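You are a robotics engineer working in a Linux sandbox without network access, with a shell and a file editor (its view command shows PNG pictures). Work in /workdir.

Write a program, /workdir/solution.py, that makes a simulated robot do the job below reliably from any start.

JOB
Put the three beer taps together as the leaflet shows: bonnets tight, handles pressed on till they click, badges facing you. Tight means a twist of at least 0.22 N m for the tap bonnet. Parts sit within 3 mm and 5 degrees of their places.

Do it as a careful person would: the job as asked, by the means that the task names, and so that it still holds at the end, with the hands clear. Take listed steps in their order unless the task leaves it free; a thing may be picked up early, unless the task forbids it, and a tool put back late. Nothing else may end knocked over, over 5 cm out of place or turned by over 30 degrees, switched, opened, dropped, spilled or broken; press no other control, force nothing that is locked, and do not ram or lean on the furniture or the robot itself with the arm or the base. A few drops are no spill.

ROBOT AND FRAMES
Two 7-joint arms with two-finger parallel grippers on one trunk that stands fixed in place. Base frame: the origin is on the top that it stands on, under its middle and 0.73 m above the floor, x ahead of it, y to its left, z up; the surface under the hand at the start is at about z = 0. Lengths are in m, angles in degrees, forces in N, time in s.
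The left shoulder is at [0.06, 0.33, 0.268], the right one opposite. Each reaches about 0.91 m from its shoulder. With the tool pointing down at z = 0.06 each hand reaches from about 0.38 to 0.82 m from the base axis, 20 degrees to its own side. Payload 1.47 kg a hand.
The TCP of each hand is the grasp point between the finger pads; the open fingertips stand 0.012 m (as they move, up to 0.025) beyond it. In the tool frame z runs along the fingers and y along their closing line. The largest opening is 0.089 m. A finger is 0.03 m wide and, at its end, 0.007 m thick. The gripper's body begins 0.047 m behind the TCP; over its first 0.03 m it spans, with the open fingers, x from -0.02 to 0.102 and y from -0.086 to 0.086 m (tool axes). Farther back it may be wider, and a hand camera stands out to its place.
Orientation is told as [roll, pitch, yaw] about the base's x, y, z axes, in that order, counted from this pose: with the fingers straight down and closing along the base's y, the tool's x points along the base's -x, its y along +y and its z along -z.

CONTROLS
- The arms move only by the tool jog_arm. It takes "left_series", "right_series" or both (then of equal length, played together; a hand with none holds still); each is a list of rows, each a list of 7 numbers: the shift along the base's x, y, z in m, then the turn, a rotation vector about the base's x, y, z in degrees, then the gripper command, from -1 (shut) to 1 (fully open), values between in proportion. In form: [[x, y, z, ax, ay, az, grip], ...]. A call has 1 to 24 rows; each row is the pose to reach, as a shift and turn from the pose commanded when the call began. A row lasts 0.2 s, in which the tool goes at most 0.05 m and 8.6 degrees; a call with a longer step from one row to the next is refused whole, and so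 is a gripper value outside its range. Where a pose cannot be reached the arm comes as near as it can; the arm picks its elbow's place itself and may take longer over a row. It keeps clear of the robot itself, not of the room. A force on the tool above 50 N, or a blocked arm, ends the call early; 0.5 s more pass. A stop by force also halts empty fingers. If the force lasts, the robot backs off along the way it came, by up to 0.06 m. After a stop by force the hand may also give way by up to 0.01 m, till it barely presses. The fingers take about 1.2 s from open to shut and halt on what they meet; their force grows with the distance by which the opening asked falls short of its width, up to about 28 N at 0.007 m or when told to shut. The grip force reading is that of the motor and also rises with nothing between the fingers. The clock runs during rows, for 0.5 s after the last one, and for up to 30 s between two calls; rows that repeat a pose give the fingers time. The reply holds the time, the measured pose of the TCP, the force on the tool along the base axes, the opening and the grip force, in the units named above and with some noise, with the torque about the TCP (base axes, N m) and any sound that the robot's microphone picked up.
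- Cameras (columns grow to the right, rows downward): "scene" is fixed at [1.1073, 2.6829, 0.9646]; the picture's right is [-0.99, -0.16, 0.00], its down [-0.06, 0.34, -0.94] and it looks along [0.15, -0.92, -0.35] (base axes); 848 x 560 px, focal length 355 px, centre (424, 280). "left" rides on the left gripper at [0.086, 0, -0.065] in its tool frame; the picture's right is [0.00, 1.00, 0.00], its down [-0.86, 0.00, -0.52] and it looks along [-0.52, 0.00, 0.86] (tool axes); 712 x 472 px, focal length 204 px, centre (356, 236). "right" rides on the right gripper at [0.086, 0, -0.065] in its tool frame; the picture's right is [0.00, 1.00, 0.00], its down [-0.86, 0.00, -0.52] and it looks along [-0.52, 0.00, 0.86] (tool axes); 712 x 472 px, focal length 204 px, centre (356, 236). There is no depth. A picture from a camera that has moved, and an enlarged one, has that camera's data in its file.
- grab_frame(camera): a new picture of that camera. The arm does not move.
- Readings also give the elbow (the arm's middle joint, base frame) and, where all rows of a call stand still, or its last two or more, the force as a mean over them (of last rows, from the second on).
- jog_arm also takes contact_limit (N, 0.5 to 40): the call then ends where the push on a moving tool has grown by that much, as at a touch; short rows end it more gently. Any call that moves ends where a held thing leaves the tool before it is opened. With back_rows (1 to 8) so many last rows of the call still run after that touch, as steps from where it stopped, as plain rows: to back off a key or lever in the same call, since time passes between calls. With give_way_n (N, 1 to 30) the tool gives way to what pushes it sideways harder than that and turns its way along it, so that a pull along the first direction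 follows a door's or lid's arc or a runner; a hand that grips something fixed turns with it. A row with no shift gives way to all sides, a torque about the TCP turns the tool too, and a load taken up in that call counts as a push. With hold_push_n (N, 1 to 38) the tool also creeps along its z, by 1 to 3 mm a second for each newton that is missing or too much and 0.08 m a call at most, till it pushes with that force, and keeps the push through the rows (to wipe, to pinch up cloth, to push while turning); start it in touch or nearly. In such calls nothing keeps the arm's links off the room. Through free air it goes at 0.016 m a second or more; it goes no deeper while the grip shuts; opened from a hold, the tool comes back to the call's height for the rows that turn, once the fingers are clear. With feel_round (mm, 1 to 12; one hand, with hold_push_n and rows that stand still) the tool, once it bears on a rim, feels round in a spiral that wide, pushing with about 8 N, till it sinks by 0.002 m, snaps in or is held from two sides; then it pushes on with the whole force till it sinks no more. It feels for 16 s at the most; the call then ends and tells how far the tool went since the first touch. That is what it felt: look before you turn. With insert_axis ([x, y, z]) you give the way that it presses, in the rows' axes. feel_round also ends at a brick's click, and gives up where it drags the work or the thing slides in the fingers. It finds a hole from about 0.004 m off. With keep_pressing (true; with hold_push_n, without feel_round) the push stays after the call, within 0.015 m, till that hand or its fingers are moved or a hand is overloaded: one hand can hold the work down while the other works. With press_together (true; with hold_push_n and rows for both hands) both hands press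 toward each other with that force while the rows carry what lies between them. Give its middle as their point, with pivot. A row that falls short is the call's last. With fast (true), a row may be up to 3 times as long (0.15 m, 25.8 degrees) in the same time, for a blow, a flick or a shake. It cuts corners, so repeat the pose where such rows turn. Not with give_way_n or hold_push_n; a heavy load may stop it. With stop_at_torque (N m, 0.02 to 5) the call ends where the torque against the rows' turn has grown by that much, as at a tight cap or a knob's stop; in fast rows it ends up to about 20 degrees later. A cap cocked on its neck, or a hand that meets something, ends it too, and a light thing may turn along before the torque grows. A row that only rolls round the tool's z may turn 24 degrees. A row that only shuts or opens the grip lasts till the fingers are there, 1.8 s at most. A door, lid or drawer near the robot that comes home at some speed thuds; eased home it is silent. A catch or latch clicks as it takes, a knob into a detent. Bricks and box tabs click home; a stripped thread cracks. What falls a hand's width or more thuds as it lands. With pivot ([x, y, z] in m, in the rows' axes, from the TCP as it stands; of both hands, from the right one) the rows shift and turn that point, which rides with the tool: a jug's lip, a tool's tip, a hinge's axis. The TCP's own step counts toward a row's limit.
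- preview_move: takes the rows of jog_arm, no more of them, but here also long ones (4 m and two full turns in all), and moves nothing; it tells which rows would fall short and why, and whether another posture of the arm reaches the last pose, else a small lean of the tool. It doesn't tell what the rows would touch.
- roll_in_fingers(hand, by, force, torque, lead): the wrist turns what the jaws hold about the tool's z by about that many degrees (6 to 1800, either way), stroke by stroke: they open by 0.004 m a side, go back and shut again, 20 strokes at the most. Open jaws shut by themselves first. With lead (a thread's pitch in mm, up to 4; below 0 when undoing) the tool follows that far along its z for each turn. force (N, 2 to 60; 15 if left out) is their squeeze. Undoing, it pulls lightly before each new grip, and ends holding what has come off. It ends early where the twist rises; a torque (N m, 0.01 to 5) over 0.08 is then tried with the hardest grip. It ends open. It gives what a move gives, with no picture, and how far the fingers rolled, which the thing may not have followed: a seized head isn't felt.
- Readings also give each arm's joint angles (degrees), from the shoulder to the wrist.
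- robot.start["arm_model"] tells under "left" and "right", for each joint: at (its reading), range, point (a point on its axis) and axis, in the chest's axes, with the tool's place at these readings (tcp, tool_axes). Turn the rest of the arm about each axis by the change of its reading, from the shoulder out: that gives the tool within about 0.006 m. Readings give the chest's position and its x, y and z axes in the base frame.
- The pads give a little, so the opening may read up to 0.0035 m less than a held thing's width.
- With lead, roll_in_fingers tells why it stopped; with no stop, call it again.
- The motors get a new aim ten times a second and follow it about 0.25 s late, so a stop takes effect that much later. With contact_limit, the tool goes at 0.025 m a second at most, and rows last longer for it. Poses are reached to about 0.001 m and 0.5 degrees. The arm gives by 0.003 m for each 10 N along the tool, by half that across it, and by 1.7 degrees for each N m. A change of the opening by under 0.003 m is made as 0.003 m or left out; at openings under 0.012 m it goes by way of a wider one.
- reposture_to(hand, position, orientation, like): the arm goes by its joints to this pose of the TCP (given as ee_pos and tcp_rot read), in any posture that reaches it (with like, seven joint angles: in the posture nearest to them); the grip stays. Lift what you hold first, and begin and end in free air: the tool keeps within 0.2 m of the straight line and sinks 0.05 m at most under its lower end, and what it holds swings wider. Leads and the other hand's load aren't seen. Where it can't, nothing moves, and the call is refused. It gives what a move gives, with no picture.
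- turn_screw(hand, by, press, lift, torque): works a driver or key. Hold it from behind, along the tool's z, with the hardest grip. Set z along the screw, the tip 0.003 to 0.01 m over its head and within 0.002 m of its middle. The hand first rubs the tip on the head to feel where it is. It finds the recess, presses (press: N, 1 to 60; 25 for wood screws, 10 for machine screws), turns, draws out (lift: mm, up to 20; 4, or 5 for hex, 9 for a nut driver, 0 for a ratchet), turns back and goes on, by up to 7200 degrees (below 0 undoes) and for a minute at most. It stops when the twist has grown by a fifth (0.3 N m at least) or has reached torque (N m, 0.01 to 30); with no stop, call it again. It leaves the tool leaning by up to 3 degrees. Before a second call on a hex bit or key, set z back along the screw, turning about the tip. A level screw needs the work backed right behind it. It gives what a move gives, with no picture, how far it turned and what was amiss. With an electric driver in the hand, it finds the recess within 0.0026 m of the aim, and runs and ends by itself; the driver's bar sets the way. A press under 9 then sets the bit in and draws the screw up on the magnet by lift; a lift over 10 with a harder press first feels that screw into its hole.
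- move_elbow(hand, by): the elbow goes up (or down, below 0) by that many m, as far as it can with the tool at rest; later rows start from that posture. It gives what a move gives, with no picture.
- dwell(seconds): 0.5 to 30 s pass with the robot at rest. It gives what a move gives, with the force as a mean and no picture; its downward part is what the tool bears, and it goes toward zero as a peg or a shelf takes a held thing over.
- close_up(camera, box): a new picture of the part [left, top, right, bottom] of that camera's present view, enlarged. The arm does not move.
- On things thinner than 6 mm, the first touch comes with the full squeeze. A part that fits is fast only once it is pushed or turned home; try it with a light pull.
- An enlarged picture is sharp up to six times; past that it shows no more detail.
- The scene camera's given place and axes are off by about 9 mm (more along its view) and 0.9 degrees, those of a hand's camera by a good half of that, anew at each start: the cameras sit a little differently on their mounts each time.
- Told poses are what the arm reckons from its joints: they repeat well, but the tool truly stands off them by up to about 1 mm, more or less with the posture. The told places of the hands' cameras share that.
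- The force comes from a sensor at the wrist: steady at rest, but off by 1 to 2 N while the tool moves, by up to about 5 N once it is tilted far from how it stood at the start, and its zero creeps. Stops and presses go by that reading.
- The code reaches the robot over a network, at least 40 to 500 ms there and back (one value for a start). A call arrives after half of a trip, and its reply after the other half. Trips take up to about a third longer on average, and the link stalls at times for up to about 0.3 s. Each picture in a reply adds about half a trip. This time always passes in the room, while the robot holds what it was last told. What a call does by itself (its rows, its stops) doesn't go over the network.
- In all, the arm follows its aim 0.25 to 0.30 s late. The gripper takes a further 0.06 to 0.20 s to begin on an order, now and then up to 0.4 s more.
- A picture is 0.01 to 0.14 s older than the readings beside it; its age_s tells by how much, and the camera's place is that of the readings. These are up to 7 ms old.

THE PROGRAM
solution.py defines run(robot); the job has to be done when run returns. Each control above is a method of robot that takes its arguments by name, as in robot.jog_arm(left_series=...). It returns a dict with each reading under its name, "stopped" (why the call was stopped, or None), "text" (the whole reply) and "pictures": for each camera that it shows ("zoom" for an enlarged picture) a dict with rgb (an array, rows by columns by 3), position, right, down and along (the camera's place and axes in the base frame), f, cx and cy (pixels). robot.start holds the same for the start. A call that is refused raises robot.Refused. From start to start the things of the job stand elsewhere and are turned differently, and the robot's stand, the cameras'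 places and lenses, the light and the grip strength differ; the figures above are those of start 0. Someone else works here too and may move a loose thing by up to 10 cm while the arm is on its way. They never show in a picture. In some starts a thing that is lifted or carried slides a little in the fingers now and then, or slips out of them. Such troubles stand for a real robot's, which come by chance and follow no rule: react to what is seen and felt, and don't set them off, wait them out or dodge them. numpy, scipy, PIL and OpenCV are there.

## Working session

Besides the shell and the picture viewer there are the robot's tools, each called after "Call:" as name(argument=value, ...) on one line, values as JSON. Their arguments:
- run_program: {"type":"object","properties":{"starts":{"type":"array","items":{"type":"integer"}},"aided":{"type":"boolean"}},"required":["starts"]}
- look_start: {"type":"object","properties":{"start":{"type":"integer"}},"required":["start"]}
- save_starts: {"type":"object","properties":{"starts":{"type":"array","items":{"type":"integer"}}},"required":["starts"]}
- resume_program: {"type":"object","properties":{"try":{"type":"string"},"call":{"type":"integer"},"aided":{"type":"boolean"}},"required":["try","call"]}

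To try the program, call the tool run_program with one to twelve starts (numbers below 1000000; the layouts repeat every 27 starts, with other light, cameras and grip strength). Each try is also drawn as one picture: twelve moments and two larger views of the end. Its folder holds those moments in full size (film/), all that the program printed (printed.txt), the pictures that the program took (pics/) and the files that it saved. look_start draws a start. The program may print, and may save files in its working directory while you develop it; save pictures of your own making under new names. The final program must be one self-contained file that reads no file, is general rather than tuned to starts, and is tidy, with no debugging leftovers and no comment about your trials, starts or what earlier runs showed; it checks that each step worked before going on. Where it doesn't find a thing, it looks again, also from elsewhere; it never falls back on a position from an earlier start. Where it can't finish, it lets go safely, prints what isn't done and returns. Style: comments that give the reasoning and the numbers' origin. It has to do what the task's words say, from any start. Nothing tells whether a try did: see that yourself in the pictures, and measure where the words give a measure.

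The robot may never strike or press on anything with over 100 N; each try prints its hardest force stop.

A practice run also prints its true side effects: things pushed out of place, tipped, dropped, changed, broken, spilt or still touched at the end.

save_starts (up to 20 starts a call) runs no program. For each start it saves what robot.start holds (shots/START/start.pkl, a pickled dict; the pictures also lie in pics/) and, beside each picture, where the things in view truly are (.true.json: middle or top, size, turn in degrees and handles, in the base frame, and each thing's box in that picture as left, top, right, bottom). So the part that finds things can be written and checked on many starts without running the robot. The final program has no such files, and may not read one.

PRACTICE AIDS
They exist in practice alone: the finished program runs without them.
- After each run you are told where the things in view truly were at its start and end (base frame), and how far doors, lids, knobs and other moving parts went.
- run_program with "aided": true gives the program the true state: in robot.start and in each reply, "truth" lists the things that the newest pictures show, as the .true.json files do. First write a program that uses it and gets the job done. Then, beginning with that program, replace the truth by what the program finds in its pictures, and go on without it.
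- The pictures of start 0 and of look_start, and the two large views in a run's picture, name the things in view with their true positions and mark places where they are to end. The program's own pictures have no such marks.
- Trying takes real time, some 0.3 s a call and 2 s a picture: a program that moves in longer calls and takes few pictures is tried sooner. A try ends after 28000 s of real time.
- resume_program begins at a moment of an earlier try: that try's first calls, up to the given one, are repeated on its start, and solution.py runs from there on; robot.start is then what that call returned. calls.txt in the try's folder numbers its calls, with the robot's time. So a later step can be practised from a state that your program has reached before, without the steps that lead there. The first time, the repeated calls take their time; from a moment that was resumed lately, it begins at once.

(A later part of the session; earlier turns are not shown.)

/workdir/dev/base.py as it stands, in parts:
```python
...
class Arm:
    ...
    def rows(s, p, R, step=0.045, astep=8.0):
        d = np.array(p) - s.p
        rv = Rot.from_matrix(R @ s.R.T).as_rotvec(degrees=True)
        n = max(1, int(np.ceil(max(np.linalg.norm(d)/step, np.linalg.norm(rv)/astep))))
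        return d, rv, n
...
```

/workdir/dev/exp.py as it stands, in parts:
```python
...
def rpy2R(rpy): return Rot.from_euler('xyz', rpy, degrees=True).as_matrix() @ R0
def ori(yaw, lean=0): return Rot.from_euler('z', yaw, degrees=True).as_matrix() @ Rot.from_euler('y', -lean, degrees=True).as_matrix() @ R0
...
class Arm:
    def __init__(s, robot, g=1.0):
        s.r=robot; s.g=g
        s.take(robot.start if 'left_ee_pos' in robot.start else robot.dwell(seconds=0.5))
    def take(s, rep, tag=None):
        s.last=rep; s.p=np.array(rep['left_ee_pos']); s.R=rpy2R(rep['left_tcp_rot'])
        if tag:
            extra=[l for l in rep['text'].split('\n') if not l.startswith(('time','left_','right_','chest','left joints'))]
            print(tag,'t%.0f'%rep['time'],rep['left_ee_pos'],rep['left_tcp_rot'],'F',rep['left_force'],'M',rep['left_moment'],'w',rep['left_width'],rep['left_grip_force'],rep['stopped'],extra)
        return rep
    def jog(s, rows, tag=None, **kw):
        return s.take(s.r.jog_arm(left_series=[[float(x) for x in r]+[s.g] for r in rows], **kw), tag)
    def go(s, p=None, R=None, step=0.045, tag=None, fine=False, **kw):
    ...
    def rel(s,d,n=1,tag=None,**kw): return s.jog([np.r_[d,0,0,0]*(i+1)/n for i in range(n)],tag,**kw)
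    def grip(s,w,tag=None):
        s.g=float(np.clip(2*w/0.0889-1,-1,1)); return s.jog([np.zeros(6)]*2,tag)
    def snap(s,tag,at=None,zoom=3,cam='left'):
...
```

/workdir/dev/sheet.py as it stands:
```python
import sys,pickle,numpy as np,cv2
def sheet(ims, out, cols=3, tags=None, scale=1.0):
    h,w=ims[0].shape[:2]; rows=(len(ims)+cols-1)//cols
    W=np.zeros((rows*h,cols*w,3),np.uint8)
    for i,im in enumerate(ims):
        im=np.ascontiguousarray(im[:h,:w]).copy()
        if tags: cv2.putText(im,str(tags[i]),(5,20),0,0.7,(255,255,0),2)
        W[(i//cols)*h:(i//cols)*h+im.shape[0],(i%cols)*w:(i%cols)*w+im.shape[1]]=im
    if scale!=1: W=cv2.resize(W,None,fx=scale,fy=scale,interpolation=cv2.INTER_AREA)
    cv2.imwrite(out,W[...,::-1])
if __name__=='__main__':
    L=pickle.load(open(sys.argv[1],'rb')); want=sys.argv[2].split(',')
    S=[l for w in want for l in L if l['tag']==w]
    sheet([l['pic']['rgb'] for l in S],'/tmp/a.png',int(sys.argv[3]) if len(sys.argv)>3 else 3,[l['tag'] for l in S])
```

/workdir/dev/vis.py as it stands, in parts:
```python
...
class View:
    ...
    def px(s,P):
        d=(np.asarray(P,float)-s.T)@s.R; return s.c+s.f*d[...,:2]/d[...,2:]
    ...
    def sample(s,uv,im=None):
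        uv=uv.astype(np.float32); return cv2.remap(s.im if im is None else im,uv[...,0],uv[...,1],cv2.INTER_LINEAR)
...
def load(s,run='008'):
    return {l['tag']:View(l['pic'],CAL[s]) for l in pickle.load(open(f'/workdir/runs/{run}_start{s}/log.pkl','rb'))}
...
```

Call:
run_program(starts=[0], aided=true)

```text
start 0: the program ran to its end; ended at 45 s after 32 calls; force stops 0; side effects: none; picture: runs/009_start0/film.png
truly, at the start (base frame, m): tap piston middle [0.196, 0.294, 0.047], turned 73.0 degrees; red seal middle [0.258, 0.275, 0.013], turned 73.0 degrees; brass collar middle [0.304, 0.822, 0.014], turned 92.0 degrees; teal badge middle [0.411, 0.732, 0.048], turned 84.0 degrees; tap piston middle [0.212, 0.346, 0.047], turned 73.0 degrees; red seal middle [0.274, 0.328, 0.013], turned 73.0 degrees; brass collar middle [0.303, 0.877, 0.014], turned 92.0 degrees; orange badge middle [0.392, 0.553, 0.048], turned 84.0 degrees; tap piston middle [0.227, 0.399, 0.047], turned 73.0 degrees; red seal middle [0.29, 0.38, 0.013], turned 73.0 degrees; brass collar middle [0.301, 0.932, 0.014], turned 92.0 degrees; purple badge middle [0.401, 0.642, 0.048], turned 84.0 degrees; tap bonnet middle [0.316, 0.252, 0.019], turned 73.0 degrees; teal tap handle middle [0.237, 0.875, 0.049], turned 92.0 degrees; tap bonnet middle [0.333, 0.31, 0.019], turned 73.0 degrees; orange tap handle middle [0.235, 0.93, 0.049], turned 92.0 degrees
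truly, at the end (base frame, m): tap piston middle [0.196, 0.294, 0.047], turned 73.0 degrees; red seal middle [0.258, 0.275, 0.013], turned 73.0 degrees; brass collar middle [0.304, 0.822, 0.014], turned 92.0 degrees; teal badge middle [0.411, 0.732, 0.048], turned 84.0 degrees; tap piston middle [0.26, 0.641, 0.139], turned 73.0 degrees; red seal middle [0.274, 0.328, 0.013], turned 73.0 degrees; brass collar middle [0.303, 0.877, 0.014], turned 92.0 degrees; orange badge middle [0.392, 0.553, 0.048], turned 84.0 degrees; tap piston middle [0.227, 0.399, 0.047], turned 73.0 degrees; red seal middle [0.29, 0.38, 0.013], turned 73.0 degrees; brass collar middle [0.301, 0.932, 0.014], turned 92.0 degrees; purple badge middle [0.401, 0.642, 0.048], turned 84.0 degrees; tap bonnet middle [0.316, 0.252, 0.019], turned 73.0 degrees; teal tap handle middle [0.237, 0.875, 0.049], turned 92.0 degrees; tap bonnet middle [0.333, 0.31, 0.019], turned 73.0 degrees; orange tap handle middle [0.235, 0.93, 0.049], turned 92.0 degrees
.01, -0.01, -0.01] w 0.03 0.0 None []
over t15 [0.211, 0.3453, 0.1593] [0.0, -15.1, 179.8] F [0.0, 0.1, -0.1] M [-0.03, 0.02, -0.01] w 0.03 0.1 None []
over t17 [0.213, 0.3455, 0.1608] [0.1, -15.0, 179.9] F [0.0, 0.2, 0.0] M [-0.05, 0.0, 0.01] w 0.03 0.1 None []
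still t18 [0.2129, 0.3455, 0.1607] [0.1, -15.1, 179.9] F [-0.1, 0.2, -0.1] M [-0.05, 0.0, 0.01] w 0.03 0.0 None []
still t19 [0.2129, 0.3455, 0.1607] [0.1, -15.1, 179.9] F [-0.1, 0.0, 0.0] M [-0.01, 0.0, 0.0] w 0.03 0.0 None []
still t20 [0.2129, 0.3455, 0.1607] [0.1, -15.1, 179.9] F [0.2, -0.2, 0.0] M [0.0, 0.03, -0.01] w 0.03 0.0 None []
down t22 [0.2117, 0.3458, 0.0843] [0.1, -15.0, -179.6] F [-0.1, 0.2, 0.2] M [-0.04, -0.02, -0.01] w 0.03 0.1 None []
down t24 [0.2123, 0.3458, 0.0854] [0.1, -15.0, 179.9] F [0.0, 0.0, 0.2] M [-0.01, 0.0, -0.02] w 0.03 0.1 None []
shut t26 [0.2122, 0.3458, 0.0853] [0.1, -15.0, 179.9] F [-0.1, 0.0, 0.2] M [-0.02, 0.0, -0.02] w 0.0087 27.9 None []
lift t28 [0.2124, 0.3458, 0.1059] [0.1, -15.0, 179.9] F [-0.2, 0.1, -0.5] M [-0.02, -0.01, -0.02] w 0.0087 27.3 None []
up t30 [0.2116, 0.3451, 0.2197] [-0.3, -15.1, 180.0] F [0.1, 0.1, -0.6] M [-0.02, 0.04, -0.02] w 0.0087 28.0 None []
   truth tap piston [0.211, 0.346, 0.181] [0.142, 0.22] yaw 73.0 tilt 0
hover t35 [0.2603, 0.6384, 0.1885] [0.2, -15.2, 179.9] F [0.1, 0.1, -0.3] M [-0.01, 0.02, -0.02] w 0.0087 27.4 None []
hover t36 [0.2598, 0.6409, 0.1877] [-0.4, -14.7, -179.9] F [0.2, 0.0, -0.5] M [0.0, 0.05, -0.02] w 0.0087 28.4 None []
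   truth tap piston [0.259, 0.641, 0.149] [0.11, 0.187] yaw 73.0 tilt 1
insert t39 [0.2601, 0.64, 0.1763] [-0.2, -14.7, -180.0] F [0.9, 0.1, -3.4] M [0.02, -0.05, -0.03] w 0.0087 28.0 stopped in row 4 (left hand): the force on the tool changed by as much as was asked; the commanded pose now lies on the row's line, as far along as the tool got ["stopped in row 4 (left hand): the force on the tool changed by as much as was asked; the commanded pose now lies on the row's line, as far along as the tool got"]
rest t40 [0.2601, 0.6402, 0.1768] [-0.1, -14.8, 180.0] F [-0.1, -0.5, -3.5] M [-0.06, 0.01, -0.01] w 0.0087 27.4 None []
   truth tap piston [0.259, 0.64, 0.138] [0.1, 0.177] yaw 73.0 tilt 0
open t43 [0.2602, 0.6407, 0.1787] [-0.1, -14.8, 180.0] F [0.0, 0.2, 0.0] M [-0.02, 0.0, 0.0] w 0.0347 0.1 None []
up t44 [0.2601, 0.6406, 0.2484] [-0.1, -14.8, 180.0] F [0.1, -0.1, -0.1] M [0.01, 0.01, -0.02] w 0.0347 0.1 None []
   truth tap piston [0.26, 0.641, 0.139] [0.1, 0.177] yaw 73.0 tilt 1
```

```bash
cd /workdir; python3 dev/sheet.py runs/009_start0/log.pkl g0,g1,g2,held0,held1,hover,in,done,pre 3
python3 - <<'EOF'
s=open('dev/exp.py').read()
s=s.replace("""s.take(robot.start if 'left_ee_pos' in robot.start else robot.dwell(seconds=0.5))""","""s.take(robot.start if 'left_ee_pos' in robot.start else robot.dwell(seconds=0.5)); s.sync()
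    def sync(s): s.p=s.mp.copy(); s.R=s.mR.copy()""")
s=s.replace("s.p=np.array(rep['left_ee_pos']); s.R=rpy2R(rep['left_tcp_rot'])","s.mp=np.array(rep['left_ee_pos']); s.mR=rpy2R(rep['left_tcp_rot'])")
s=s.replace("rep['left_ee_pos'],rep['left_tcp_rot'],'F'","rep['left_ee_pos'],'e',np.round((s.mp-s.p)*1000,1),np.round(Rot.from_matrix(s.mR@s.R.T).as_rotvec(degrees=True),1),'F'")
s=s.replace("rep['stopped'],extra)","[e.replace('the commanded pose now lies on the row','')[:230] for e in extra])")
s=s.replace("""        return s.take(s.r.jog_arm(left_series=[[float(x) for x in r]+[s.g] for r in rows], **kw), tag)""",
"""        rep=s.r.jog_arm(left_series=[[float(x) for x in r]+[s.g] for r in rows], **kw); e=np.array(rows[-1],float)
        if 'hold_push_n' in kw or 'give_way_n' in kw:
            s.take(rep); s.sync()
        else:
            k=1.0
            if rep['stopped'] and e[:3]@e[:3]>1e-9: k=(np.array(rep['left_ee_pos'])-s.p)@e[:3]/(e[:3]@e[:3])
            s.p=s.p+k*e[:3]; s.R=Rot.from_rotvec(k*e[3:],degrees=True).as_matrix()@s.R
        return s.take(rep, tag)""")
open('dev/exp.py','w').write(s)
EOF
cat dev/exp.py > solution.py; cat >> solution.py <<'EOF'
def run(robot):
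    a=Arm(robot); T=np.array([.2603,.64])
    a.go([.3,.64,.33],ori(-100))
    R=ori(-180,15)
    for p in ([.212,.3455,.16],[*T,.22],[*T,.19],[.26,.55,.19],[.26,.73,.19],[.3,.9,.19]):
        a.go(p,R,tag='go')
        a.jog([np.zeros(6)],'still'); a.jog([np.zeros(6)]*4,'still')
    for d in ([.0005,0,0],[.0005,0,0],[-.0005,0,0],[0,.0005,0],[0,-.001,0],[0,0,-.01]):
        a.rel(d,1,'small')
EOF
```

```text
(no output)
```

View /tmp/a.png

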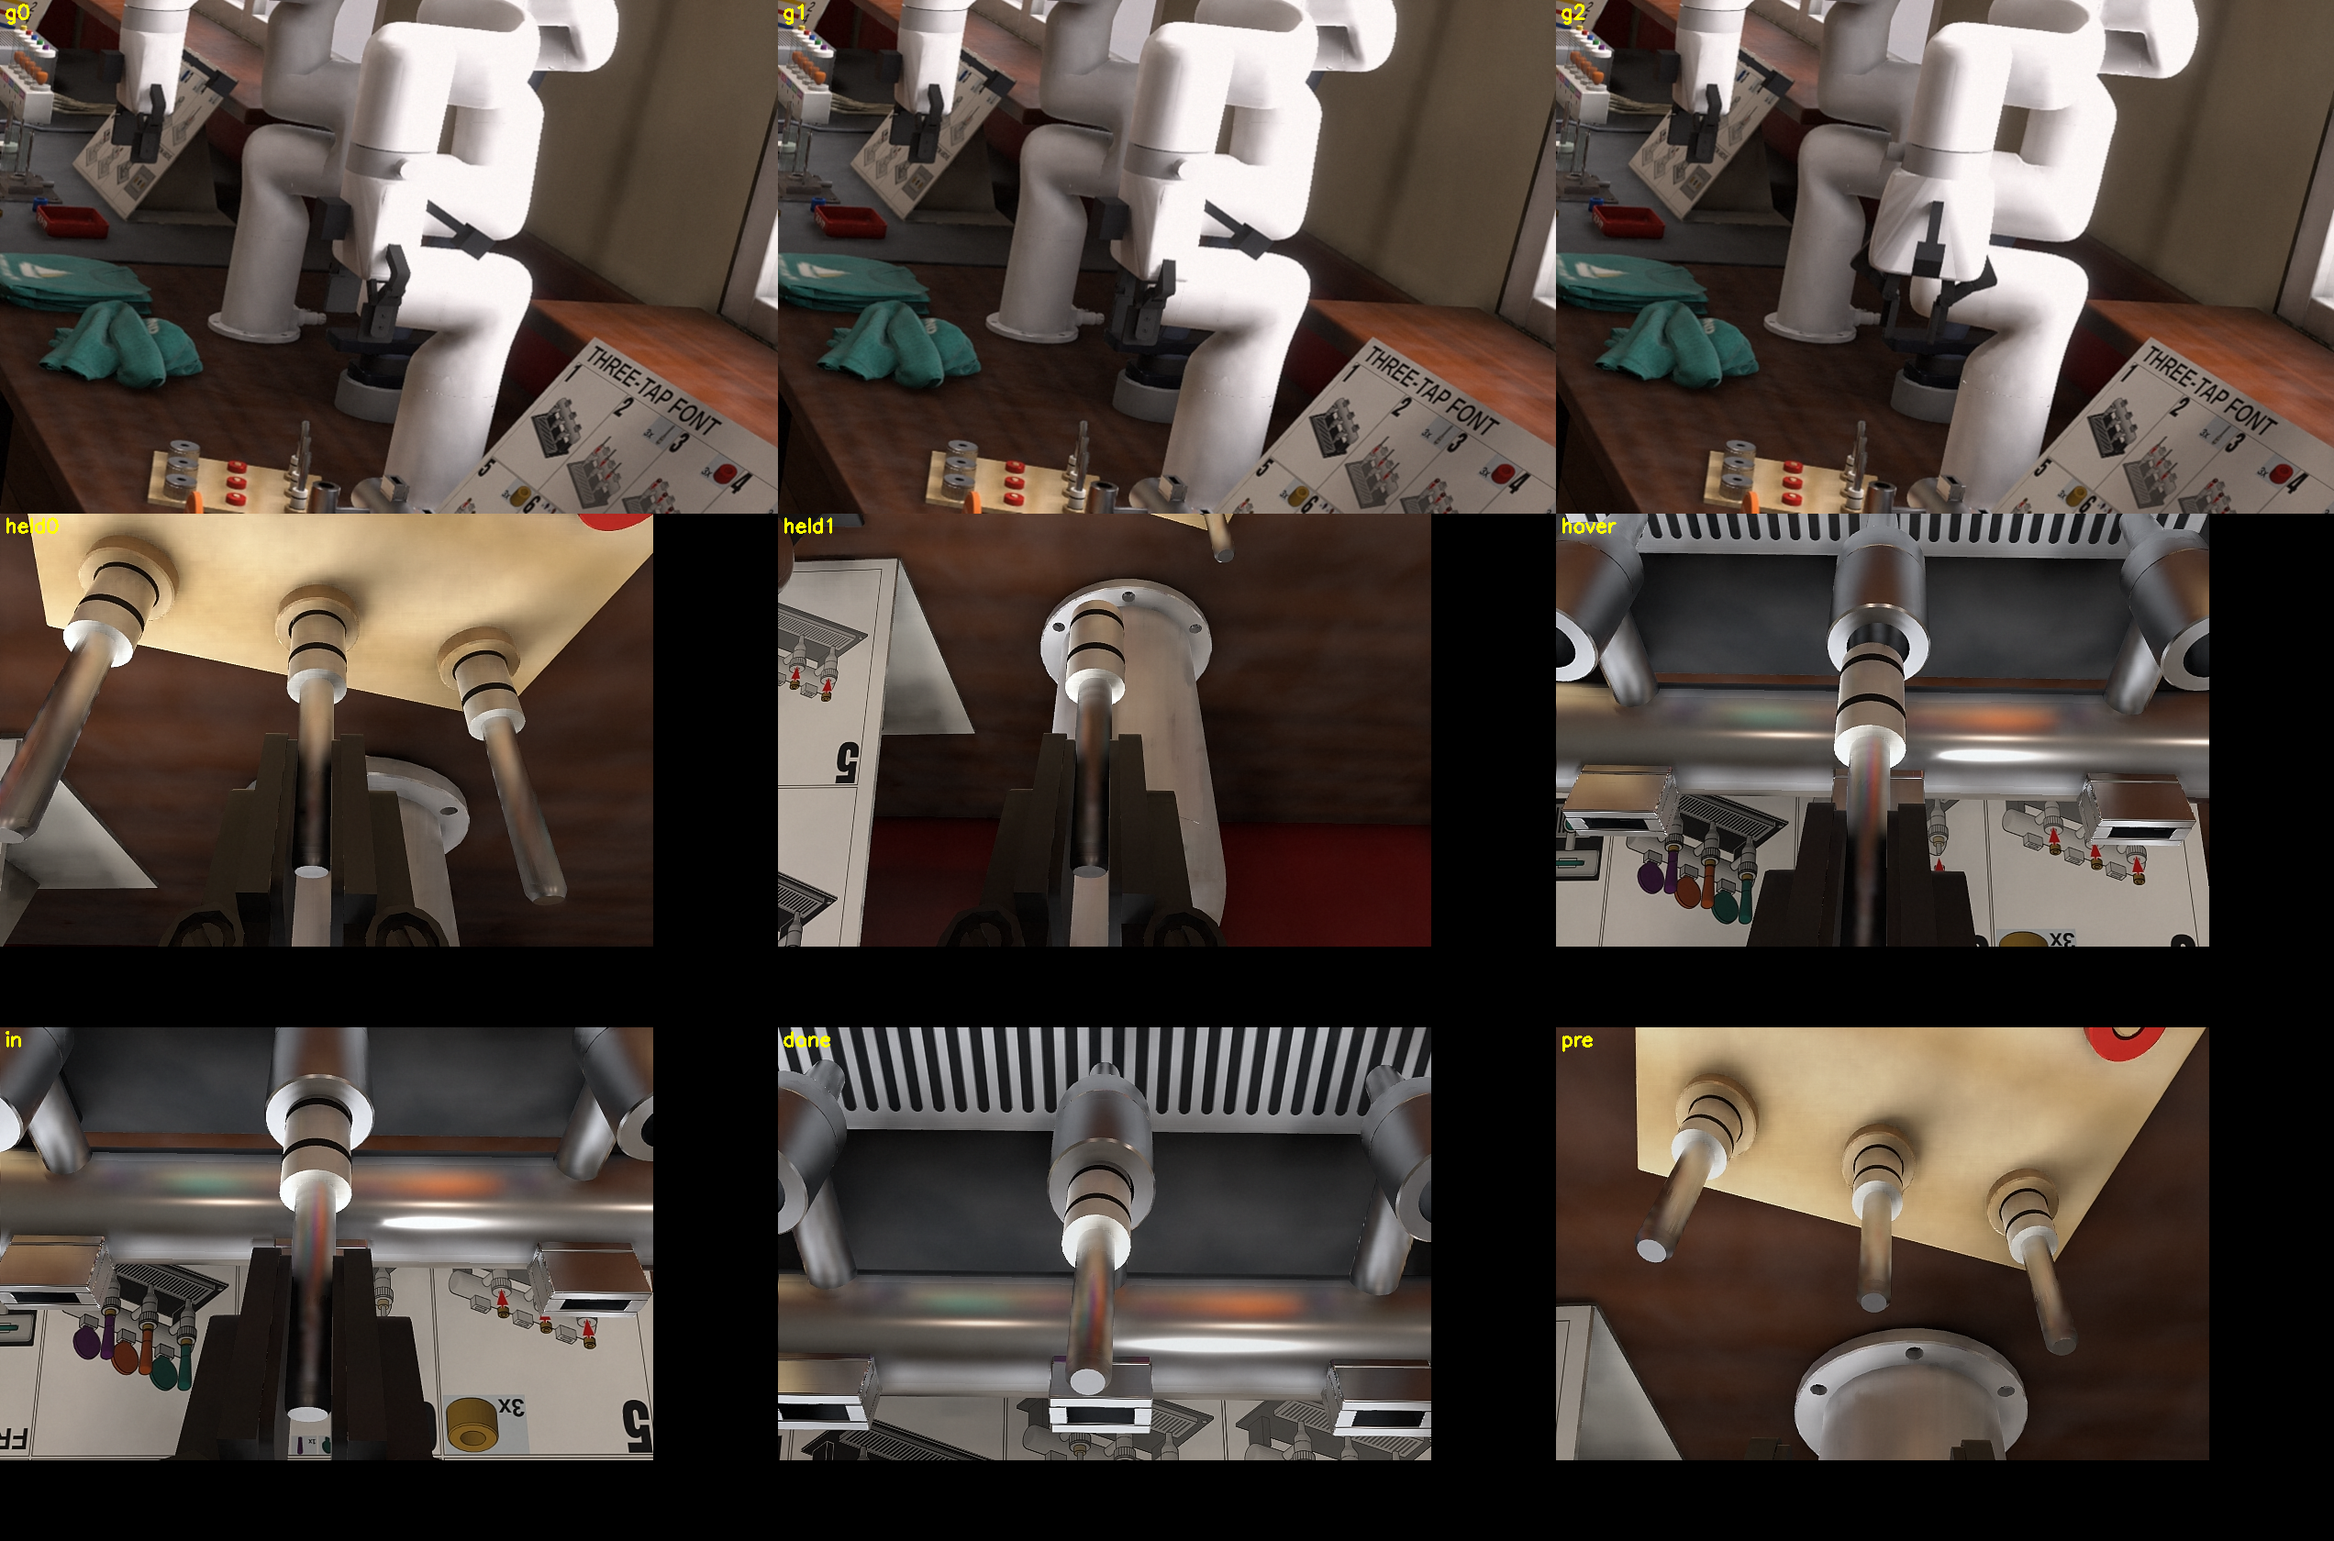

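Call:
run_program(starts=[0], aided=true)

```text
start 0: the program ran to its end; ended at 43 s after 25 calls; force stops 0; side effects: none; picture: runs/010_start0/film.png
truly, at the start (base frame, m): tap piston middle [0.196, 0.294, 0.047], turned 73.0 degrees; red seal middle [0.258, 0.275, 0.013], turned 73.0 degrees; brass collar middle [0.304, 0.822, 0.014], turned 92.0 degrees; teal badge middle [0.411, 0.732, 0.048], turned 84.0 degrees; tap piston middle [0.212, 0.346, 0.047], turned 73.0 degrees; red seal middle [0.274, 0.328, 0.013], turned 73.0 degrees; brass collar middle [0.303, 0.877, 0.014], turned 92.0 degrees; orange badge middle [0.392, 0.553, 0.048], turned 84.0 degrees; tap piston middle [0.227, 0.399, 0.047], turned 73.0 degrees; red seal middle [0.29, 0.38, 0.013], turned 73.0 degrees; brass collar middle [0.301, 0.932, 0.014], turned 92.0 degrees; purple badge middle [0.401, 0.642, 0.048], turned 84.0 degrees; tap bonnet middle [0.316, 0.252, 0.019], turned 73.0 degrees; teal tap handle middle [0.237, 0.875, 0.049], turned 92.0 degrees; tap bonnet middle [0.333, 0.31, 0.019], turned 73.0 degrees; orange tap handle middle [0.235, 0.93, 0.049], turned 92.0 degrees
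truly, at the end (base frame, m): tap piston middle [0.196, 0.294, 0.047], turned 73.0 degrees; red seal middle [0.258, 0.275, 0.013], turned 73.0 degrees; brass collar middle [0.304, 0.822, 0.014], turned 92.0 degrees; teal badge middle [0.411, 0.732, 0.048], turned 84.0 degrees; tap piston middle [0.212, 0.346, 0.047], turned 73.0 degrees; red seal middle [0.274, 0.328, 0.013], turned 73.0 degrees; brass collar middle [0.303, 0.877, 0.014], turned 92.0 degrees; orange badge middle [0.392, 0.553, 0.048], turned 84.0 degrees; tap piston middle [0.227, 0.399, 0.047], turned 73.0 degrees; red seal middle [0.29, 0.38, 0.013], turned 73.0 degrees; brass collar middle [0.301, 0.932, 0.014], turned 92.0 degrees; purple badge middle [0.401, 0.642, 0.048], turned 84.0 degrees; tap bonnet middle [0.316, 0.252, 0.019], turned 73.0 degrees; teal tap handle middle [0.237, 0.875, 0.049], turned 92.0 degrees; tap bonnet middle [0.333, 0.31, 0.019], turned 73.0 degrees; orange tap handle middle [0.235, 0.93, 0.049], turned 92.0 degrees
4 [0.2605, 0.6401, 0.2203] e [0.2 0.1 0.3] [-0.  -0.  -0.1] F [0.1, -0.1, -0.1] M [-0.01, 0.03, -0.02] w 0.0888 0.0 []
still t16 [0.2605, 0.6401, 0.2203] e [0.2 0.1 0.3] [-0.  -0.  -0.1] F [0.1, -0.1, -0.1] M [-0.01, 0.03, -0.02] w 0.0888 0.0 []
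go t18 [0.2603, 0.64, 0.1905] e [0.  0.  0.5] [-0.1  0.  -0.1] F [0.2, 0.1, 0.3] M [-0.03, 0.0, -0.03] w 0.0888 0.1 []
still t19 [0.2603, 0.64, 0.1906] e [0.  0.  0.6] [-0.  -0.1 -0.1] F [0.2, 0.0, 0.4] M [0.0, 0.0, -0.03] w 0.0888 0.1 []
still t21 [0.2603, 0.64, 0.1906] e [0.  0.  0.6] [-0.  -0.  -0.1] F [0.2, 0.0, 0.1] M [-0.01, 0.02, -0.03] w 0.0888 0.0 []
go t22 [0.2602, 0.5499, 0.1904] e [ 0.2 -0.1  0.4] [-0.  -0.1 -0.1] F [0.0, 0.1, 0.0] M [-0.02, 0.02, -0.01] w 0.0888 0.1 []
still t24 [0.2602, 0.5502, 0.1903] e [0.2 0.2 0.3] [-0.  -0.  -0.1] F [-0.2, 0.2, 0.0] M [-0.04, -0.01, -0.01] w 0.0888 0.0 []
still t25 [0.2602, 0.5502, 0.1903] e [0.2 0.2 0.3] [-0.  -0.1 -0.1] F [0.0, 0.3, 0.2] M [-0.05, 0.01, -0.01] w 0.0888 0.1 []
go t28 [0.2598, 0.7301, 0.19] e [-0.2  0.1  0. ] [-0.1  0.  -0.1] F [0.1, 0.1, -0.2] M [-0.01, 0.04, -0.01] w 0.0888 0.2 []
still t29 [0.2599, 0.7298, 0.1901] e [-0.1 -0.2  0.1] [-0.  -0.1 -0.1] F [0.1, 0.0, 0.0] M [0.0, 0.02, -0.02] w 0.0888 0.1 []
still t30 [0.2599, 0.7298, 0.1901] e [-0.1 -0.2  0.1] [-0.1 -0.1 -0.1] F [0.2, 0.1, -0.1] M [-0.01, 0.04, -0.01] w 0.0888 0.0 []
go t33 [0.2998, 0.8998, 0.1902] e [-0.2 -0.2  0.2] [-0.1 -0.1 -0.1] F [0.1, 0.2, 0.0] M [-0.03, 0.03, -0.01] w 0.0888 0.1 []
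still t34 [0.2997, 0.8998, 0.1901] e [-0.3 -0.2  0.1] [-0.1 -0.1 -0.1] F [0.1, 0.1, 0.0] M [-0.02, 0.01, -0.02] w 0.0888 0.1 []
still t36 [0.2997, 0.8998, 0.1901] e [-0.3 -0.2  0.1] [-0.1 -0.1 -0.1] F [0.1, -0.1, 0.0] M [0.0, 0.01, -0.02] w 0.0888 0.0 []
small t37 [0.3008, 0.8999, 0.19] e [ 0.3 -0.1  0. ] [-0.1 -0.1 -0.1] F [0.0, -0.1, -0.1] M [0.0, 0.0, -0.02] w 0.0888 0.0 []
small t38 [0.3007, 0.8999, 0.1901] e [-0.3 -0.1  0.1] [-0.1 -0.1 -0.1] F [0.2, 0.0, 0.0] M [-0.01, 0.02, -0.02] w 0.0888 0.1 []
small t39 [0.3007, 0.8999, 0.1901] e [ 0.2 -0.1  0.1] [-0.1 -0.1 -0.1] F [0.1, -0.1, 0.0] M [0.02, 0.01, -0.03] w 0.0888 0.1 []
small t40 [0.3004, 0.901, 0.1901] e [-0.1  0.5  0.1] [-0.1 -0.1 -0.1] F [0.1, -0.1, 0.0] M [0.0, 0.01, -0.03] w 0.0888 0.0 []
small t42 [0.3008, 0.9, 0.19] e [0.3 0.5 0. ] [-0.1 -0.1 -0.1] F [0.1, 0.1, 0.0] M [-0.02, 0.01, -0.01] w 0.0888 0.0 []
small t43 [0.3001, 0.8993, 0.1808] e [-0.4 -0.2  0.8] [-0.  -0.1 -0.1] F [-0.1, -0.1, 0.0] M [0.0, -0.01, -0.01] w 0.0888 0.2 []
```

```bash
cd /workdir; cat dev/exp.py > solution.py; cat >> solution.py <<'EOF'
def run(robot):
    a=Arm(robot); T=np.array([.2602,.64])
    a.g=-0.3
    a.go([.3,.64,.30],ori(-100))
    R=ori(-180,0)
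    a.go([.227,.3985,.16],R); a.go([.227,.3985,.088],R)
    a.grip(0,'shut'); a.rel([0,0,.02],4); a.go([.227,.3985,.22],R)
    a.go([*T,.22],R); a.go([*T,.191],R,tag='hover')
    a.rel([0,0,-.012],6,'insert',contact_limit=4)
    for i in range(12):
        a.rel([0,0,-.003],2,contact_limit=20); a.jog([np.zeros(6)]*2,'push')
        if a.last['left_force'][2]<-25: break
    a.grip(.035,'open'); a.rel([0,0,.07],3); a.snap('piston',[*T,.13],4)
    S=[.2739,.3274]
    a.go([*S,.22],R); a.go([*S,.06],R); a.go([*S,.0345],R,tag='seal'); a.grip(.019,'grip'); a.snap('seal0',a.p+[0,0,-.02],4)
    a.rel([0,0,.02],4,'lift'); a.go([*S,.22],R); a.go([*T,.22],R,tag='over'); a.snap('seal1',a.p+[0,0,-.03],3)
EOF
```

```text
(no output)
```

Call:
run_program(starts=[0], aided=true)

```text
start 0: the program ran to its end; ended at 74 s after 45 calls; force stops 0; side effects: font seal is still touched; picture: runs/011_start0/film.png
truly, at the start (base frame, m): tap piston middle [0.196, 0.294, 0.047], turned 73.0 degrees; red seal middle [0.258, 0.275, 0.013], turned 73.0 degrees; brass collar middle [0.304, 0.822, 0.014], turned 92.0 degrees; teal badge middle [0.411, 0.732, 0.048], turned 84.0 degrees; tap piston middle [0.212, 0.346, 0.047], turned 73.0 degrees; red seal middle [0.274, 0.328, 0.013], turned 73.0 degrees; brass collar middle [0.303, 0.877, 0.014], turned 92.0 degrees; orange badge middle [0.392, 0.553, 0.048], turned 84.0 degrees; tap piston middle [0.227, 0.399, 0.047], turned 73.0 degrees; red seal middle [0.29, 0.38, 0.013], turned 73.0 degrees; brass collar middle [0.301, 0.932, 0.014], turned 92.0 degrees; purple badge middle [0.401, 0.642, 0.048], turned 84.0 degrees; tap bonnet middle [0.316, 0.252, 0.019], turned 73.0 degrees; teal tap handle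 middle [0.237, 0.875, 0.049], turned 92.0 degrees; tap bonnet middle [0.333, 0.31, 0.019], turned 73.0 degrees; orange tap handle middle [0.235, 0.93, 0.049], turned 92.0 degrees
truly, at the end (base frame, m): tap piston middle [0.196, 0.294, 0.047], turned 73.0 degrees; red seal middle [0.258, 0.275, 0.013], turned 73.0 degrees; brass collar middle [0.304, 0.822, 0.014], turned 92.0 degrees; teal badge middle [0.411, 0.732, 0.048], turned 84.0 degrees; tap piston middle [0.212, 0.347, 0.047], turned 73.0 degrees; red seal middle [0.26, 0.642, 0.199], turned 75.0 degrees; brass collar middle [0.303, 0.877, 0.014], turned 92.0 degrees; orange badge middle [0.392, 0.553, 0.048], turned 84.0 degrees; tap piston middle [0.227, 0.399, 0.047], turned 73.0 degrees; red seal middle [0.29, 0.381, 0.013], turned 73.0 degrees; brass collar middle [0.301, 0.932, 0.014], turned 92.0 degrees; purple badge middle [0.401, 0.642, 0.048], turned 84.0 degrees; tap bonnet middle [0.316, 0.252, 0.019], turned 73.0 degrees; teal tap handle middle [0.237, 0.875, 0.049], turned 92.0 degrees; tap bonnet middle [0.333, 0.31, 0.019], turned 73.0 degrees; orange tap handle middle [0.235, 0.93, 0.049], turned 92.0 degrees
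0.01, -0.01] w 0.0 22.6 ['hardest press of base, trunk or arm so far: 129 N', 'stops so far: 1']
push t37 [0.2638, 0.6416, 0.1605] e [ 3.6  1.6 -0.5] [-0.5 -0.9  0.4] F [-0.1, 0.2, 0.1] M [-0.03, -0.01, 0.0] w 0.0 22.3 ['hardest press of base, trunk or arm so far: 129 N', 'stops so far: 1']
push t40 [0.264, 0.6417, 0.1575] e [ 3.8  1.7 -0.5] [-0.5 -0.9  0.4] F [-0.2, 0.2, 0.0] M [-0.03, -0.04, -0.01] w 0.0 22.8 ['hardest press of base, trunk or arm so far: 129 N', 'stops so far: 1']
push t43 [0.2638, 0.6419, 0.1552] e [3.6 1.9 0.2] [-0.5 -0.9  0.4] F [0.0, 0.2, 0.1] M [-0.01, 0.01, 0.0] w 0.0 22.8 ['hardest press of base, trunk or arm so far: 129 N', 'stops so far: 1']
push t46 [0.2637, 0.6421, 0.1522] e [3.5 2.1 0.2] [-0.5 -0.9  0.4] F [0.0, 0.1, -0.2] M [-0.02, -0.01, 0.0] w 0.0 22.9 ['hardest press of base, trunk or arm so far: 129 N', 'stops so far: 1']
push t48 [0.2637, 0.6423, 0.1495] e [3.5 2.3 0.5] [-0.5 -0.9  0.4] F [0.0, 0.2, 0.1] M [-0.03, -0.01, 0.01] w 0.0 22.7 ['hardest press of base, trunk or arm so far: 129 N', 'stops so far: 1']
push t51 [0.2638, 0.6423, 0.1459] e [ 3.6  2.3 -0.1] [-0.5 -0.9  0.4] F [-0.1, 0.1, 0.1] M [-0.01, 0.0, -0.01] w 0.0 22.5 ['hardest press of base, trunk or arm so far: 129 N', 'stops so far: 1']
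push t54 [0.2639, 0.6425, 0.1431] e [3.7 2.5 0.1] [-0.5 -0.9  0.4] F [-0.1, 0.2, 0.1] M [-0.03, -0.02, 0.0] w 0.0 22.5 ['hardest press of base, trunk or arm so far: 129 N', 'stops so far: 1']
open t56 [0.2639, 0.6425, 0.1431] e [3.7 2.5 0.1] [-0.5 -0.9  0.4] F [-0.2, 0.2, -0.1] M [-0.03, -0.04, 0.0] w 0.0347 0.2 ['hardest press of base, trunk or arm so far: 129 N', 'stops so far: 1']
seal t64 [0.2766, 0.3292, 0.034] e [ 2.7  1.8 -0.5] [-0.5 -0.9  0.3] F [-0.2, 0.0, -0.2] M [0.02, -0.03, 0.0] w 0.0347 0.2 ['hardest press of base, trunk or arm so far: 129 N', 'stops so far: 1']
grip t66 [0.2766, 0.3291, 0.034] e [ 2.7  1.7 -0.5] [-0.5 -0.9  0.3] F [-0.3, 0.0, 0.0] M [0.02, -0.03, 0.01] w 0.0213 18.8 ['hardest press of base, trunk or arm so far: 129 N', 'stops so far: 1']
lift t69 [0.2768, 0.3294, 0.0543] e [ 2.9  2.  -0.2] [-0.5 -0.9  0.3] F [-0.3, 0.0, 0.0] M [0.0, -0.06, 0.01] w 0.0213 18.0 ['hardest press of base, trunk or arm so far: 129 N', 'stops so far: 1']
over t74 [0.2629, 0.6422, 0.2203] e [2.7 2.2 0.3] [-0.5 -0.9  0.4] F [-0.2, -0.1, -0.4] M [0.02, -0.05, 0.0] w 0.0213 18.8 ['hardest press of base, trunk or arm so far: 129 N', 'stops so far: 1']
   truth red seal [0.26, 0.642, 0.199] [0.194, 0.203] yaw 75.0 tilt 0
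```

```bash
cd /workdir; cut -c1-170 runs/011_start0/printed.txt | head -14; tail -1 runs/011_start0/calls.txt
```

```text
shut t12 [0.2311, 0.4007, 0.1658] e [4.1 2.2 0. ] [-0.5 -0.9  0.4] F [0.1, 0.0, -0.2] M [0.01, 0.02, 0.0] w 0.0 22.3 ['hardest press of base, trunk or arm so far: 129 N',
hover t18 [0.2637, 0.6418, 0.1909] e [ 3.5  1.8 -0.1] [-0.5 -0.9  0.4] F [-0.1, 0.0, 0.0] M [0.0, -0.01, 0.0] w 0.0 23.0 ['hardest press of base, trunk or arm so far: 129
insert t21 [0.2639, 0.6423, 0.179] e [3.7 2.3 0. ] [-0.5 -0.9  0.4] F [-0.2, -0.1, -0.1] M [0.02, -0.02, 0.0] w 0.0 22.4 ['hardest press of base, trunk or arm so far: 129
push t23 [0.2639, 0.6422, 0.1761] e [3.7 2.2 0.1] [-0.5 -0.9  0.4] F [-0.2, 0.2, -0.1] M [-0.02, -0.03, 0.0] w 0.0 22.6 ['hardest press of base, trunk or arm so far: 129 
push t26 [0.2637, 0.6423, 0.1727] e [ 3.5  2.3 -0.3] [-0.5 -0.9  0.4] F [-0.1, 0.1, -0.1] M [0.0, -0.02, 0.0] w 0.0 23.0 ['hardest press of base, trunk or arm so far: 129
push t29 [0.2638, 0.6422, 0.1697] e [ 3.6  2.2 -0.3] [-0.5 -0.9  0.4] F [0.0, 0.2, -0.2] M [-0.01, 0.0, 0.0] w 0.0 22.8 ['hardest press of base, trunk or arm so far: 129 
push t32 [0.2637, 0.6424, 0.1667] e [ 3.5  2.4 -0.3] [-0.5 -0.9  0.4] F [0.2, 0.1, 0.0] M [-0.01, 0.04, 0.0] w 0.0 22.4 ['hardest press of base, trunk or arm so far: 129 
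push t34 [0.2638, 0.6423, 0.1638] e [ 3.6  2.3 -0.2] [-0.5 -0.9  0.4] F [-0.1, 0.1, 0.2] M [0.01, -0.01, -0.01] w 0.0 22.6 ['hardest press of base, trunk or arm so far: 1
push t37 [0.2638, 0.6416, 0.1605] e [ 3.6  1.6 -0.5] [-0.5 -0.9  0.4] F [-0.1, 0.2, 0.1] M [-0.03, -0.01, 0.0] w 0.0 22.3 ['hardest press of base, trunk or arm so far: 12
push t40 [0.264, 0.6417, 0.1575] e [ 3.8  1.7 -0.5] [-0.5 -0.9  0.4] F [-0.2, 0.2, 0.0] M [-0.03, -0.04, -0.01] w 0.0 22.8 ['hardest press of base, trunk or arm so far: 1
push t43 [0.2638, 0.6419, 0.1552] e [3.6 1.9 0.2] [-0.5 -0.9  0.4] F [0.0, 0.2, 0.1] M [-0.01, 0.01, 0.0] w 0.0 22.8 ['hardest press of base, trunk or arm so far: 129 N',
push t46 [0.2637, 0.6421, 0.1522] e [3.5 2.1 0.2] [-0.5 -0.9  0.4] F [0.0, 0.1, -0.2] M [-0.02, -0.01, 0.0] w 0.0 22.9 ['hardest press of base, trunk or arm so far: 129 N
push t48 [0.2637, 0.6423, 0.1495] e [3.5 2.3 0.5] [-0.5 -0.9  0.4] F [0.0, 0.2, 0.1] M [-0.03, -0.01, 0.01] w 0.0 22.7 ['hardest press of base, trunk or arm so far: 129 N
push t51 [0.2638, 0.6423, 0.1459] e [ 3.6  2.3 -0.1] [-0.5 -0.9  0.4] F [-0.1, 0.1, 0.1] M [-0.01, 0.0, -0.01] w 0.0 22.5 ['hardest press of base, trunk or arm so far: 12
45 74.0 s close_up
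```

```bash
cd /workdir; head -8 runs/011_start0/calls.txt; ls runs/011_start0/film; cat dev/exp.py > solution.py; cat >> solution.py <<'EOF'
def run(robot):
    a=Arm(robot); a.g=-0.3
    def show(t):
        r=a.last; print(t,r['left_ee_pos'],r['left_joint angles'],r['left_elbow'],r['stopped'])
    a.go([.3,.64,.30],ori(-100)); show('a')
    R=ori(-180,0)
    P0=a.p.copy(); P1=np.array([.227,.3985,.16])
    for k in (.25,.5,.7,.8,.9):
        a.go(P0+k*(P1-P0),ori(-100-80*k)); show(k)
    a.snap('s',[.05,.33,.35],3.5,'scene')
    r=robot.jog_arm(right_series=[[0,0,0,8*(i+1),0,0,1] for i in range(8)])
    a.snap('r',cam='right')
EOF
```

```text
1 3.6 s jog_arm
2 6.9 s jog_arm
3 9.6 s jog_arm
4 11.5 s jog_arm
5 13.3 s jog_arm
6 14.7 s jog_arm
7 17.1 s jog_arm
8 18.5 s jog_arm
00_0s.png
01_7s.png
02_18s.png
03_25s.png
04_30s.png
05_36s.png
06_47s.png
07_53s.png
08_58s.png
09_63s.png
10_74s.png
11_74s.png
```

Call:
run_program(starts=[0], aided=true)

```text
start 0: the program ran to its end; ended at 17 s after 10 calls; force stops 0; side effects: none; picture: runs/012_start0/film.png
truly, at the start (base frame, m): tap piston middle [0.196, 0.294, 0.047], turned 73.0 degrees; red seal middle [0.258, 0.275, 0.013], turned 73.0 degrees; brass collar middle [0.304, 0.822, 0.014], turned 92.0 degrees; teal badge middle [0.411, 0.732, 0.048], turned 84.0 degrees; tap piston middle [0.212, 0.346, 0.047], turned 73.0 degrees; red seal middle [0.274, 0.328, 0.013], turned 73.0 degrees; brass collar middle [0.303, 0.877, 0.014], turned 92.0 degrees; orange badge middle [0.392, 0.553, 0.048], turned 84.0 degrees; tap piston middle [0.227, 0.399, 0.047], turned 73.0 degrees; red seal middle [0.29, 0.38, 0.013], turned 73.0 degrees; brass collar middle [0.301, 0.932,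 0.014], turned 92.0 degrees; purple badge middle [0.401, 0.642, 0.048], turned 84.0 degrees; tap bonnet middle [0.316, 0.252, 0.019], turned 73.0 degrees; teal tap handle middle [0.237, 0.875, 0.049], turned 92.0 degrees; tap bonnet middle [0.333, 0.31, 0.019], turned 73.0 degrees; orange tap handle middle [0.235, 0.93, 0.049], turned 92.0 degrees
truly, at the end (base frame, m): tap piston middle [0.196, 0.294, 0.047], turned 73.0 degrees; red seal middle [0.258, 0.275, 0.013], turned 73.0 degrees; brass collar middle [0.304, 0.822, 0.014], turned 92.0 degrees; teal badge middle [0.411, 0.732, 0.048], turned 84.0 degrees; tap piston middle [0.212, 0.346, 0.047], turned 73.0 degrees; red seal middle [0.274, 0.328, 0.013], turned 73.0 degrees; brass collar middle [0.303, 0.877, 0.014], turned 92.0 degrees; orange badge middle [0.392, 0.553, 0.048], turned 84.0 degrees; tap piston middle [0.227, 0.399, 0.047], turned 73.0 degrees; red seal middle [0.29, 0.38, 0.013], turned 73.0 degrees; brass collar middle [0.301, 0.932, 0.014], turned 92.0 degrees; purple badge middle [0.401, 0.642, 0.048], turned 84.0 degrees; tap bonnet middle [0.316, 0.252, 0.019], turned 73.0 degrees; teal tap handle middle [0.237, 0.875, 0.049], turned 92.0 degrees; tap bonnet middle [0.333, 0.31, 0.019], turned 73.0 degrees; orange tap handle middle [0.235, 0.93, 0.049], turned 92.0 degrees
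a [0.3003, 0.6398, 0.3001] [-60.4, -17.2, 7.1, 122.6, 2.3, 74.3, 25.8] [0.0469, 0.2949, 0.5631] None
0.25 [0.2816, 0.5802, 0.2651] [-57.5, -28.4, 7.6, 137.3, 3.9, 70.7, 7.9] [0.0161, 0.247, 0.551] None
0.5 [0.2631, 0.5194, 0.2304] [-50.1, -40.0, 6.0, 150.7, 4.1, 68.9, -7.0] [-0.0311, 0.2131, 0.5261] None
0.7 [0.2487, 0.4708, 0.2026] [-44.0, -50.1, 6.4, 160.4, 5.2, 69.3, -17.8] [-0.073, 0.193, 0.4959] None
0.8 [0.2418, 0.4469, 0.1879] [-39.8, -54.6, 6.3, 164.6, 5.5, 70.1, -22.3] [-0.097, 0.192, 0.4801] None
0.9 [0.2348, 0.4228, 0.1741] [-35.1, -60.4, 6.8, 169.1, 6.2, 71.1, -25.8] [-0.1241, 0.193, 0.458] None
```

```bash
cd /workdir; python3 dev/sheet.py runs/012_start0/log.pkl s,r 2
```

```text
(no output)
```

View /tmp/a.png

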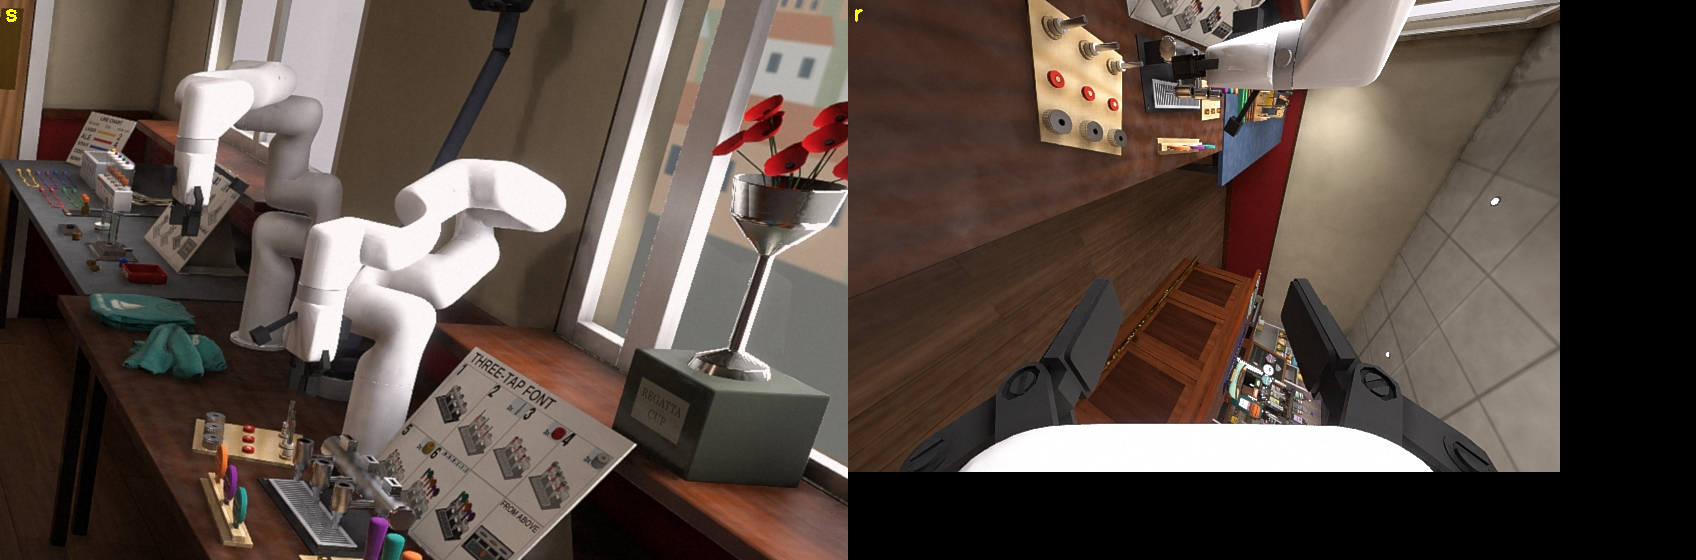

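```bash
cd /workdir; cat > solution.py <<'EOF'
def run(robot):
    print('\n'.join(l for l in robot.start['text'].split('\n') if not l.startswith(('right','chest'))))
EOF
cat > /tmp/m.py <<'EOF'
import sys; sys.path.insert(0,'/workdir/dev')
from vis import *
from sheet import sheet
ims=[]
for s in (0,3,13):
    v=load(s)['ft']
    a,b=np.meshgrid(np.arange(-0.1,1.0,.002),np.arange(-0.45,0.25,.002))
    im=v.sample(v.px(np.stack([b,a,0*a],-1)),v.rgb)
    for x in np.arange(-.4,.21,.1): cv2.line(im,(0,int((x+.45)/.002)),(30,int((x+.45)/.002)),(0,255,0)); cv2.putText(im,'%.1f'%x,(32,int((x+.45)/.002)),0,.4,(0,255,0))
    ims.append(np.clip(im*1.8,0,255).astype(np.uint8))
sheet(ims,'/tmp/a.png',3)
EOF
python3 /tmp/m.py
```

```text
(no output)
```

Call:
resume_program(try="011_start0", call=3)

```text
start 0: the program ran to its end; ended at 10 s after 0 calls; force stops 0; side effects: none; picture: runs/013_start0/film.png
truly, at the start (base frame, m): tap piston middle [0.196, 0.294, 0.047], turned 73.0 degrees; red seal middle [0.258, 0.275, 0.013], turned 73.0 degrees; brass collar middle [0.304, 0.822, 0.014], turned 92.0 degrees; teal badge middle [0.411, 0.732, 0.048], turned 84.0 degrees; tap piston middle [0.212, 0.346, 0.047], turned 73.0 degrees; red seal middle [0.274, 0.328, 0.013], turned 73.0 degrees; brass collar middle [0.303, 0.877, 0.014], turned 92.0 degrees; orange badge middle [0.392, 0.553, 0.048], turned 84.0 degrees; tap piston middle [0.227, 0.399, 0.047], turned 73.0 degrees; red seal middle [0.29, 0.38, 0.013], turned 73.0 degrees; brass collar middle [0.301, 0.932, 0.014], turned 92.0 degrees; purple badge middle [0.401, 0.642, 0.048], turned 84.0 degrees; tap bonnet middle [0.316, 0.252, 0.019], turned 73.0 degrees; teal tap handle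 middle [0.237, 0.875, 0.049], turned 92.0 degrees; tap bonnet middle [0.333, 0.31, 0.019], turned 73.0 degrees; orange tap handle middle [0.235, 0.93, 0.049], turned 92.0 degrees
truly, at the end (base frame, m): tap piston middle [0.196, 0.294, 0.047], turned 73.0 degrees; red seal middle [0.258, 0.275, 0.013], turned 73.0 degrees; brass collar middle [0.304, 0.822, 0.014], turned 92.0 degrees; teal badge middle [0.411, 0.732, 0.048], turned 84.0 degrees; tap piston middle [0.212, 0.346, 0.047], turned 73.0 degrees; red seal middle [0.274, 0.328, 0.013], turned 73.0 degrees; brass collar middle [0.303, 0.877, 0.014], turned 92.0 degrees; orange badge middle [0.392, 0.553, 0.048], turned 84.0 degrees; tap piston middle [0.227, 0.399, 0.047], turned 73.0 degrees; red seal middle [0.29, 0.38, 0.013], turned 73.0 degrees; brass collar middle [0.301, 0.932, 0.014], turned 92.0 degrees; purple badge middle [0.401, 0.642, 0.048], turned 84.0 degrees; tap bonnet middle [0.316, 0.252, 0.019], turned 73.0 degrees; teal tap handle middle [0.237, 0.875, 0.049], turned 92.0 degrees; tap bonnet middle [0.333, 0.31, 0.019], turned 73.0 degrees; orange tap handle middle [0.235, 0.93, 0.049], turned 92.0 degrees
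time: 9.6
left_ee_pos: [0.2298, 0.4017, 0.1659]
left_tcp_rot: [0.4, 0.9, -179.5]
left_force: [-0.5, -0.1, -0.1]
left_moment: [0.03, -0.08, -0.01]
left_width: 0.0308
left_grip_force: 0.2
left_joint angles: [-2.4, -68.7, -20.4, 171.7, -19.0, 75.7, -5.0]
left_elbow: [-0.1961, 0.3379, 0.4201]
left joints allow a turn about the tool's z of: [140.0, -200.0]
the left forearm leant on something, up to 129 N
hardest press of base, trunk or arm so far: 129 N
stops so far: 1
stopped in row 1 (left hand): the arm was blocked (forearm on something outside); the commanded pose is now the measured one
```

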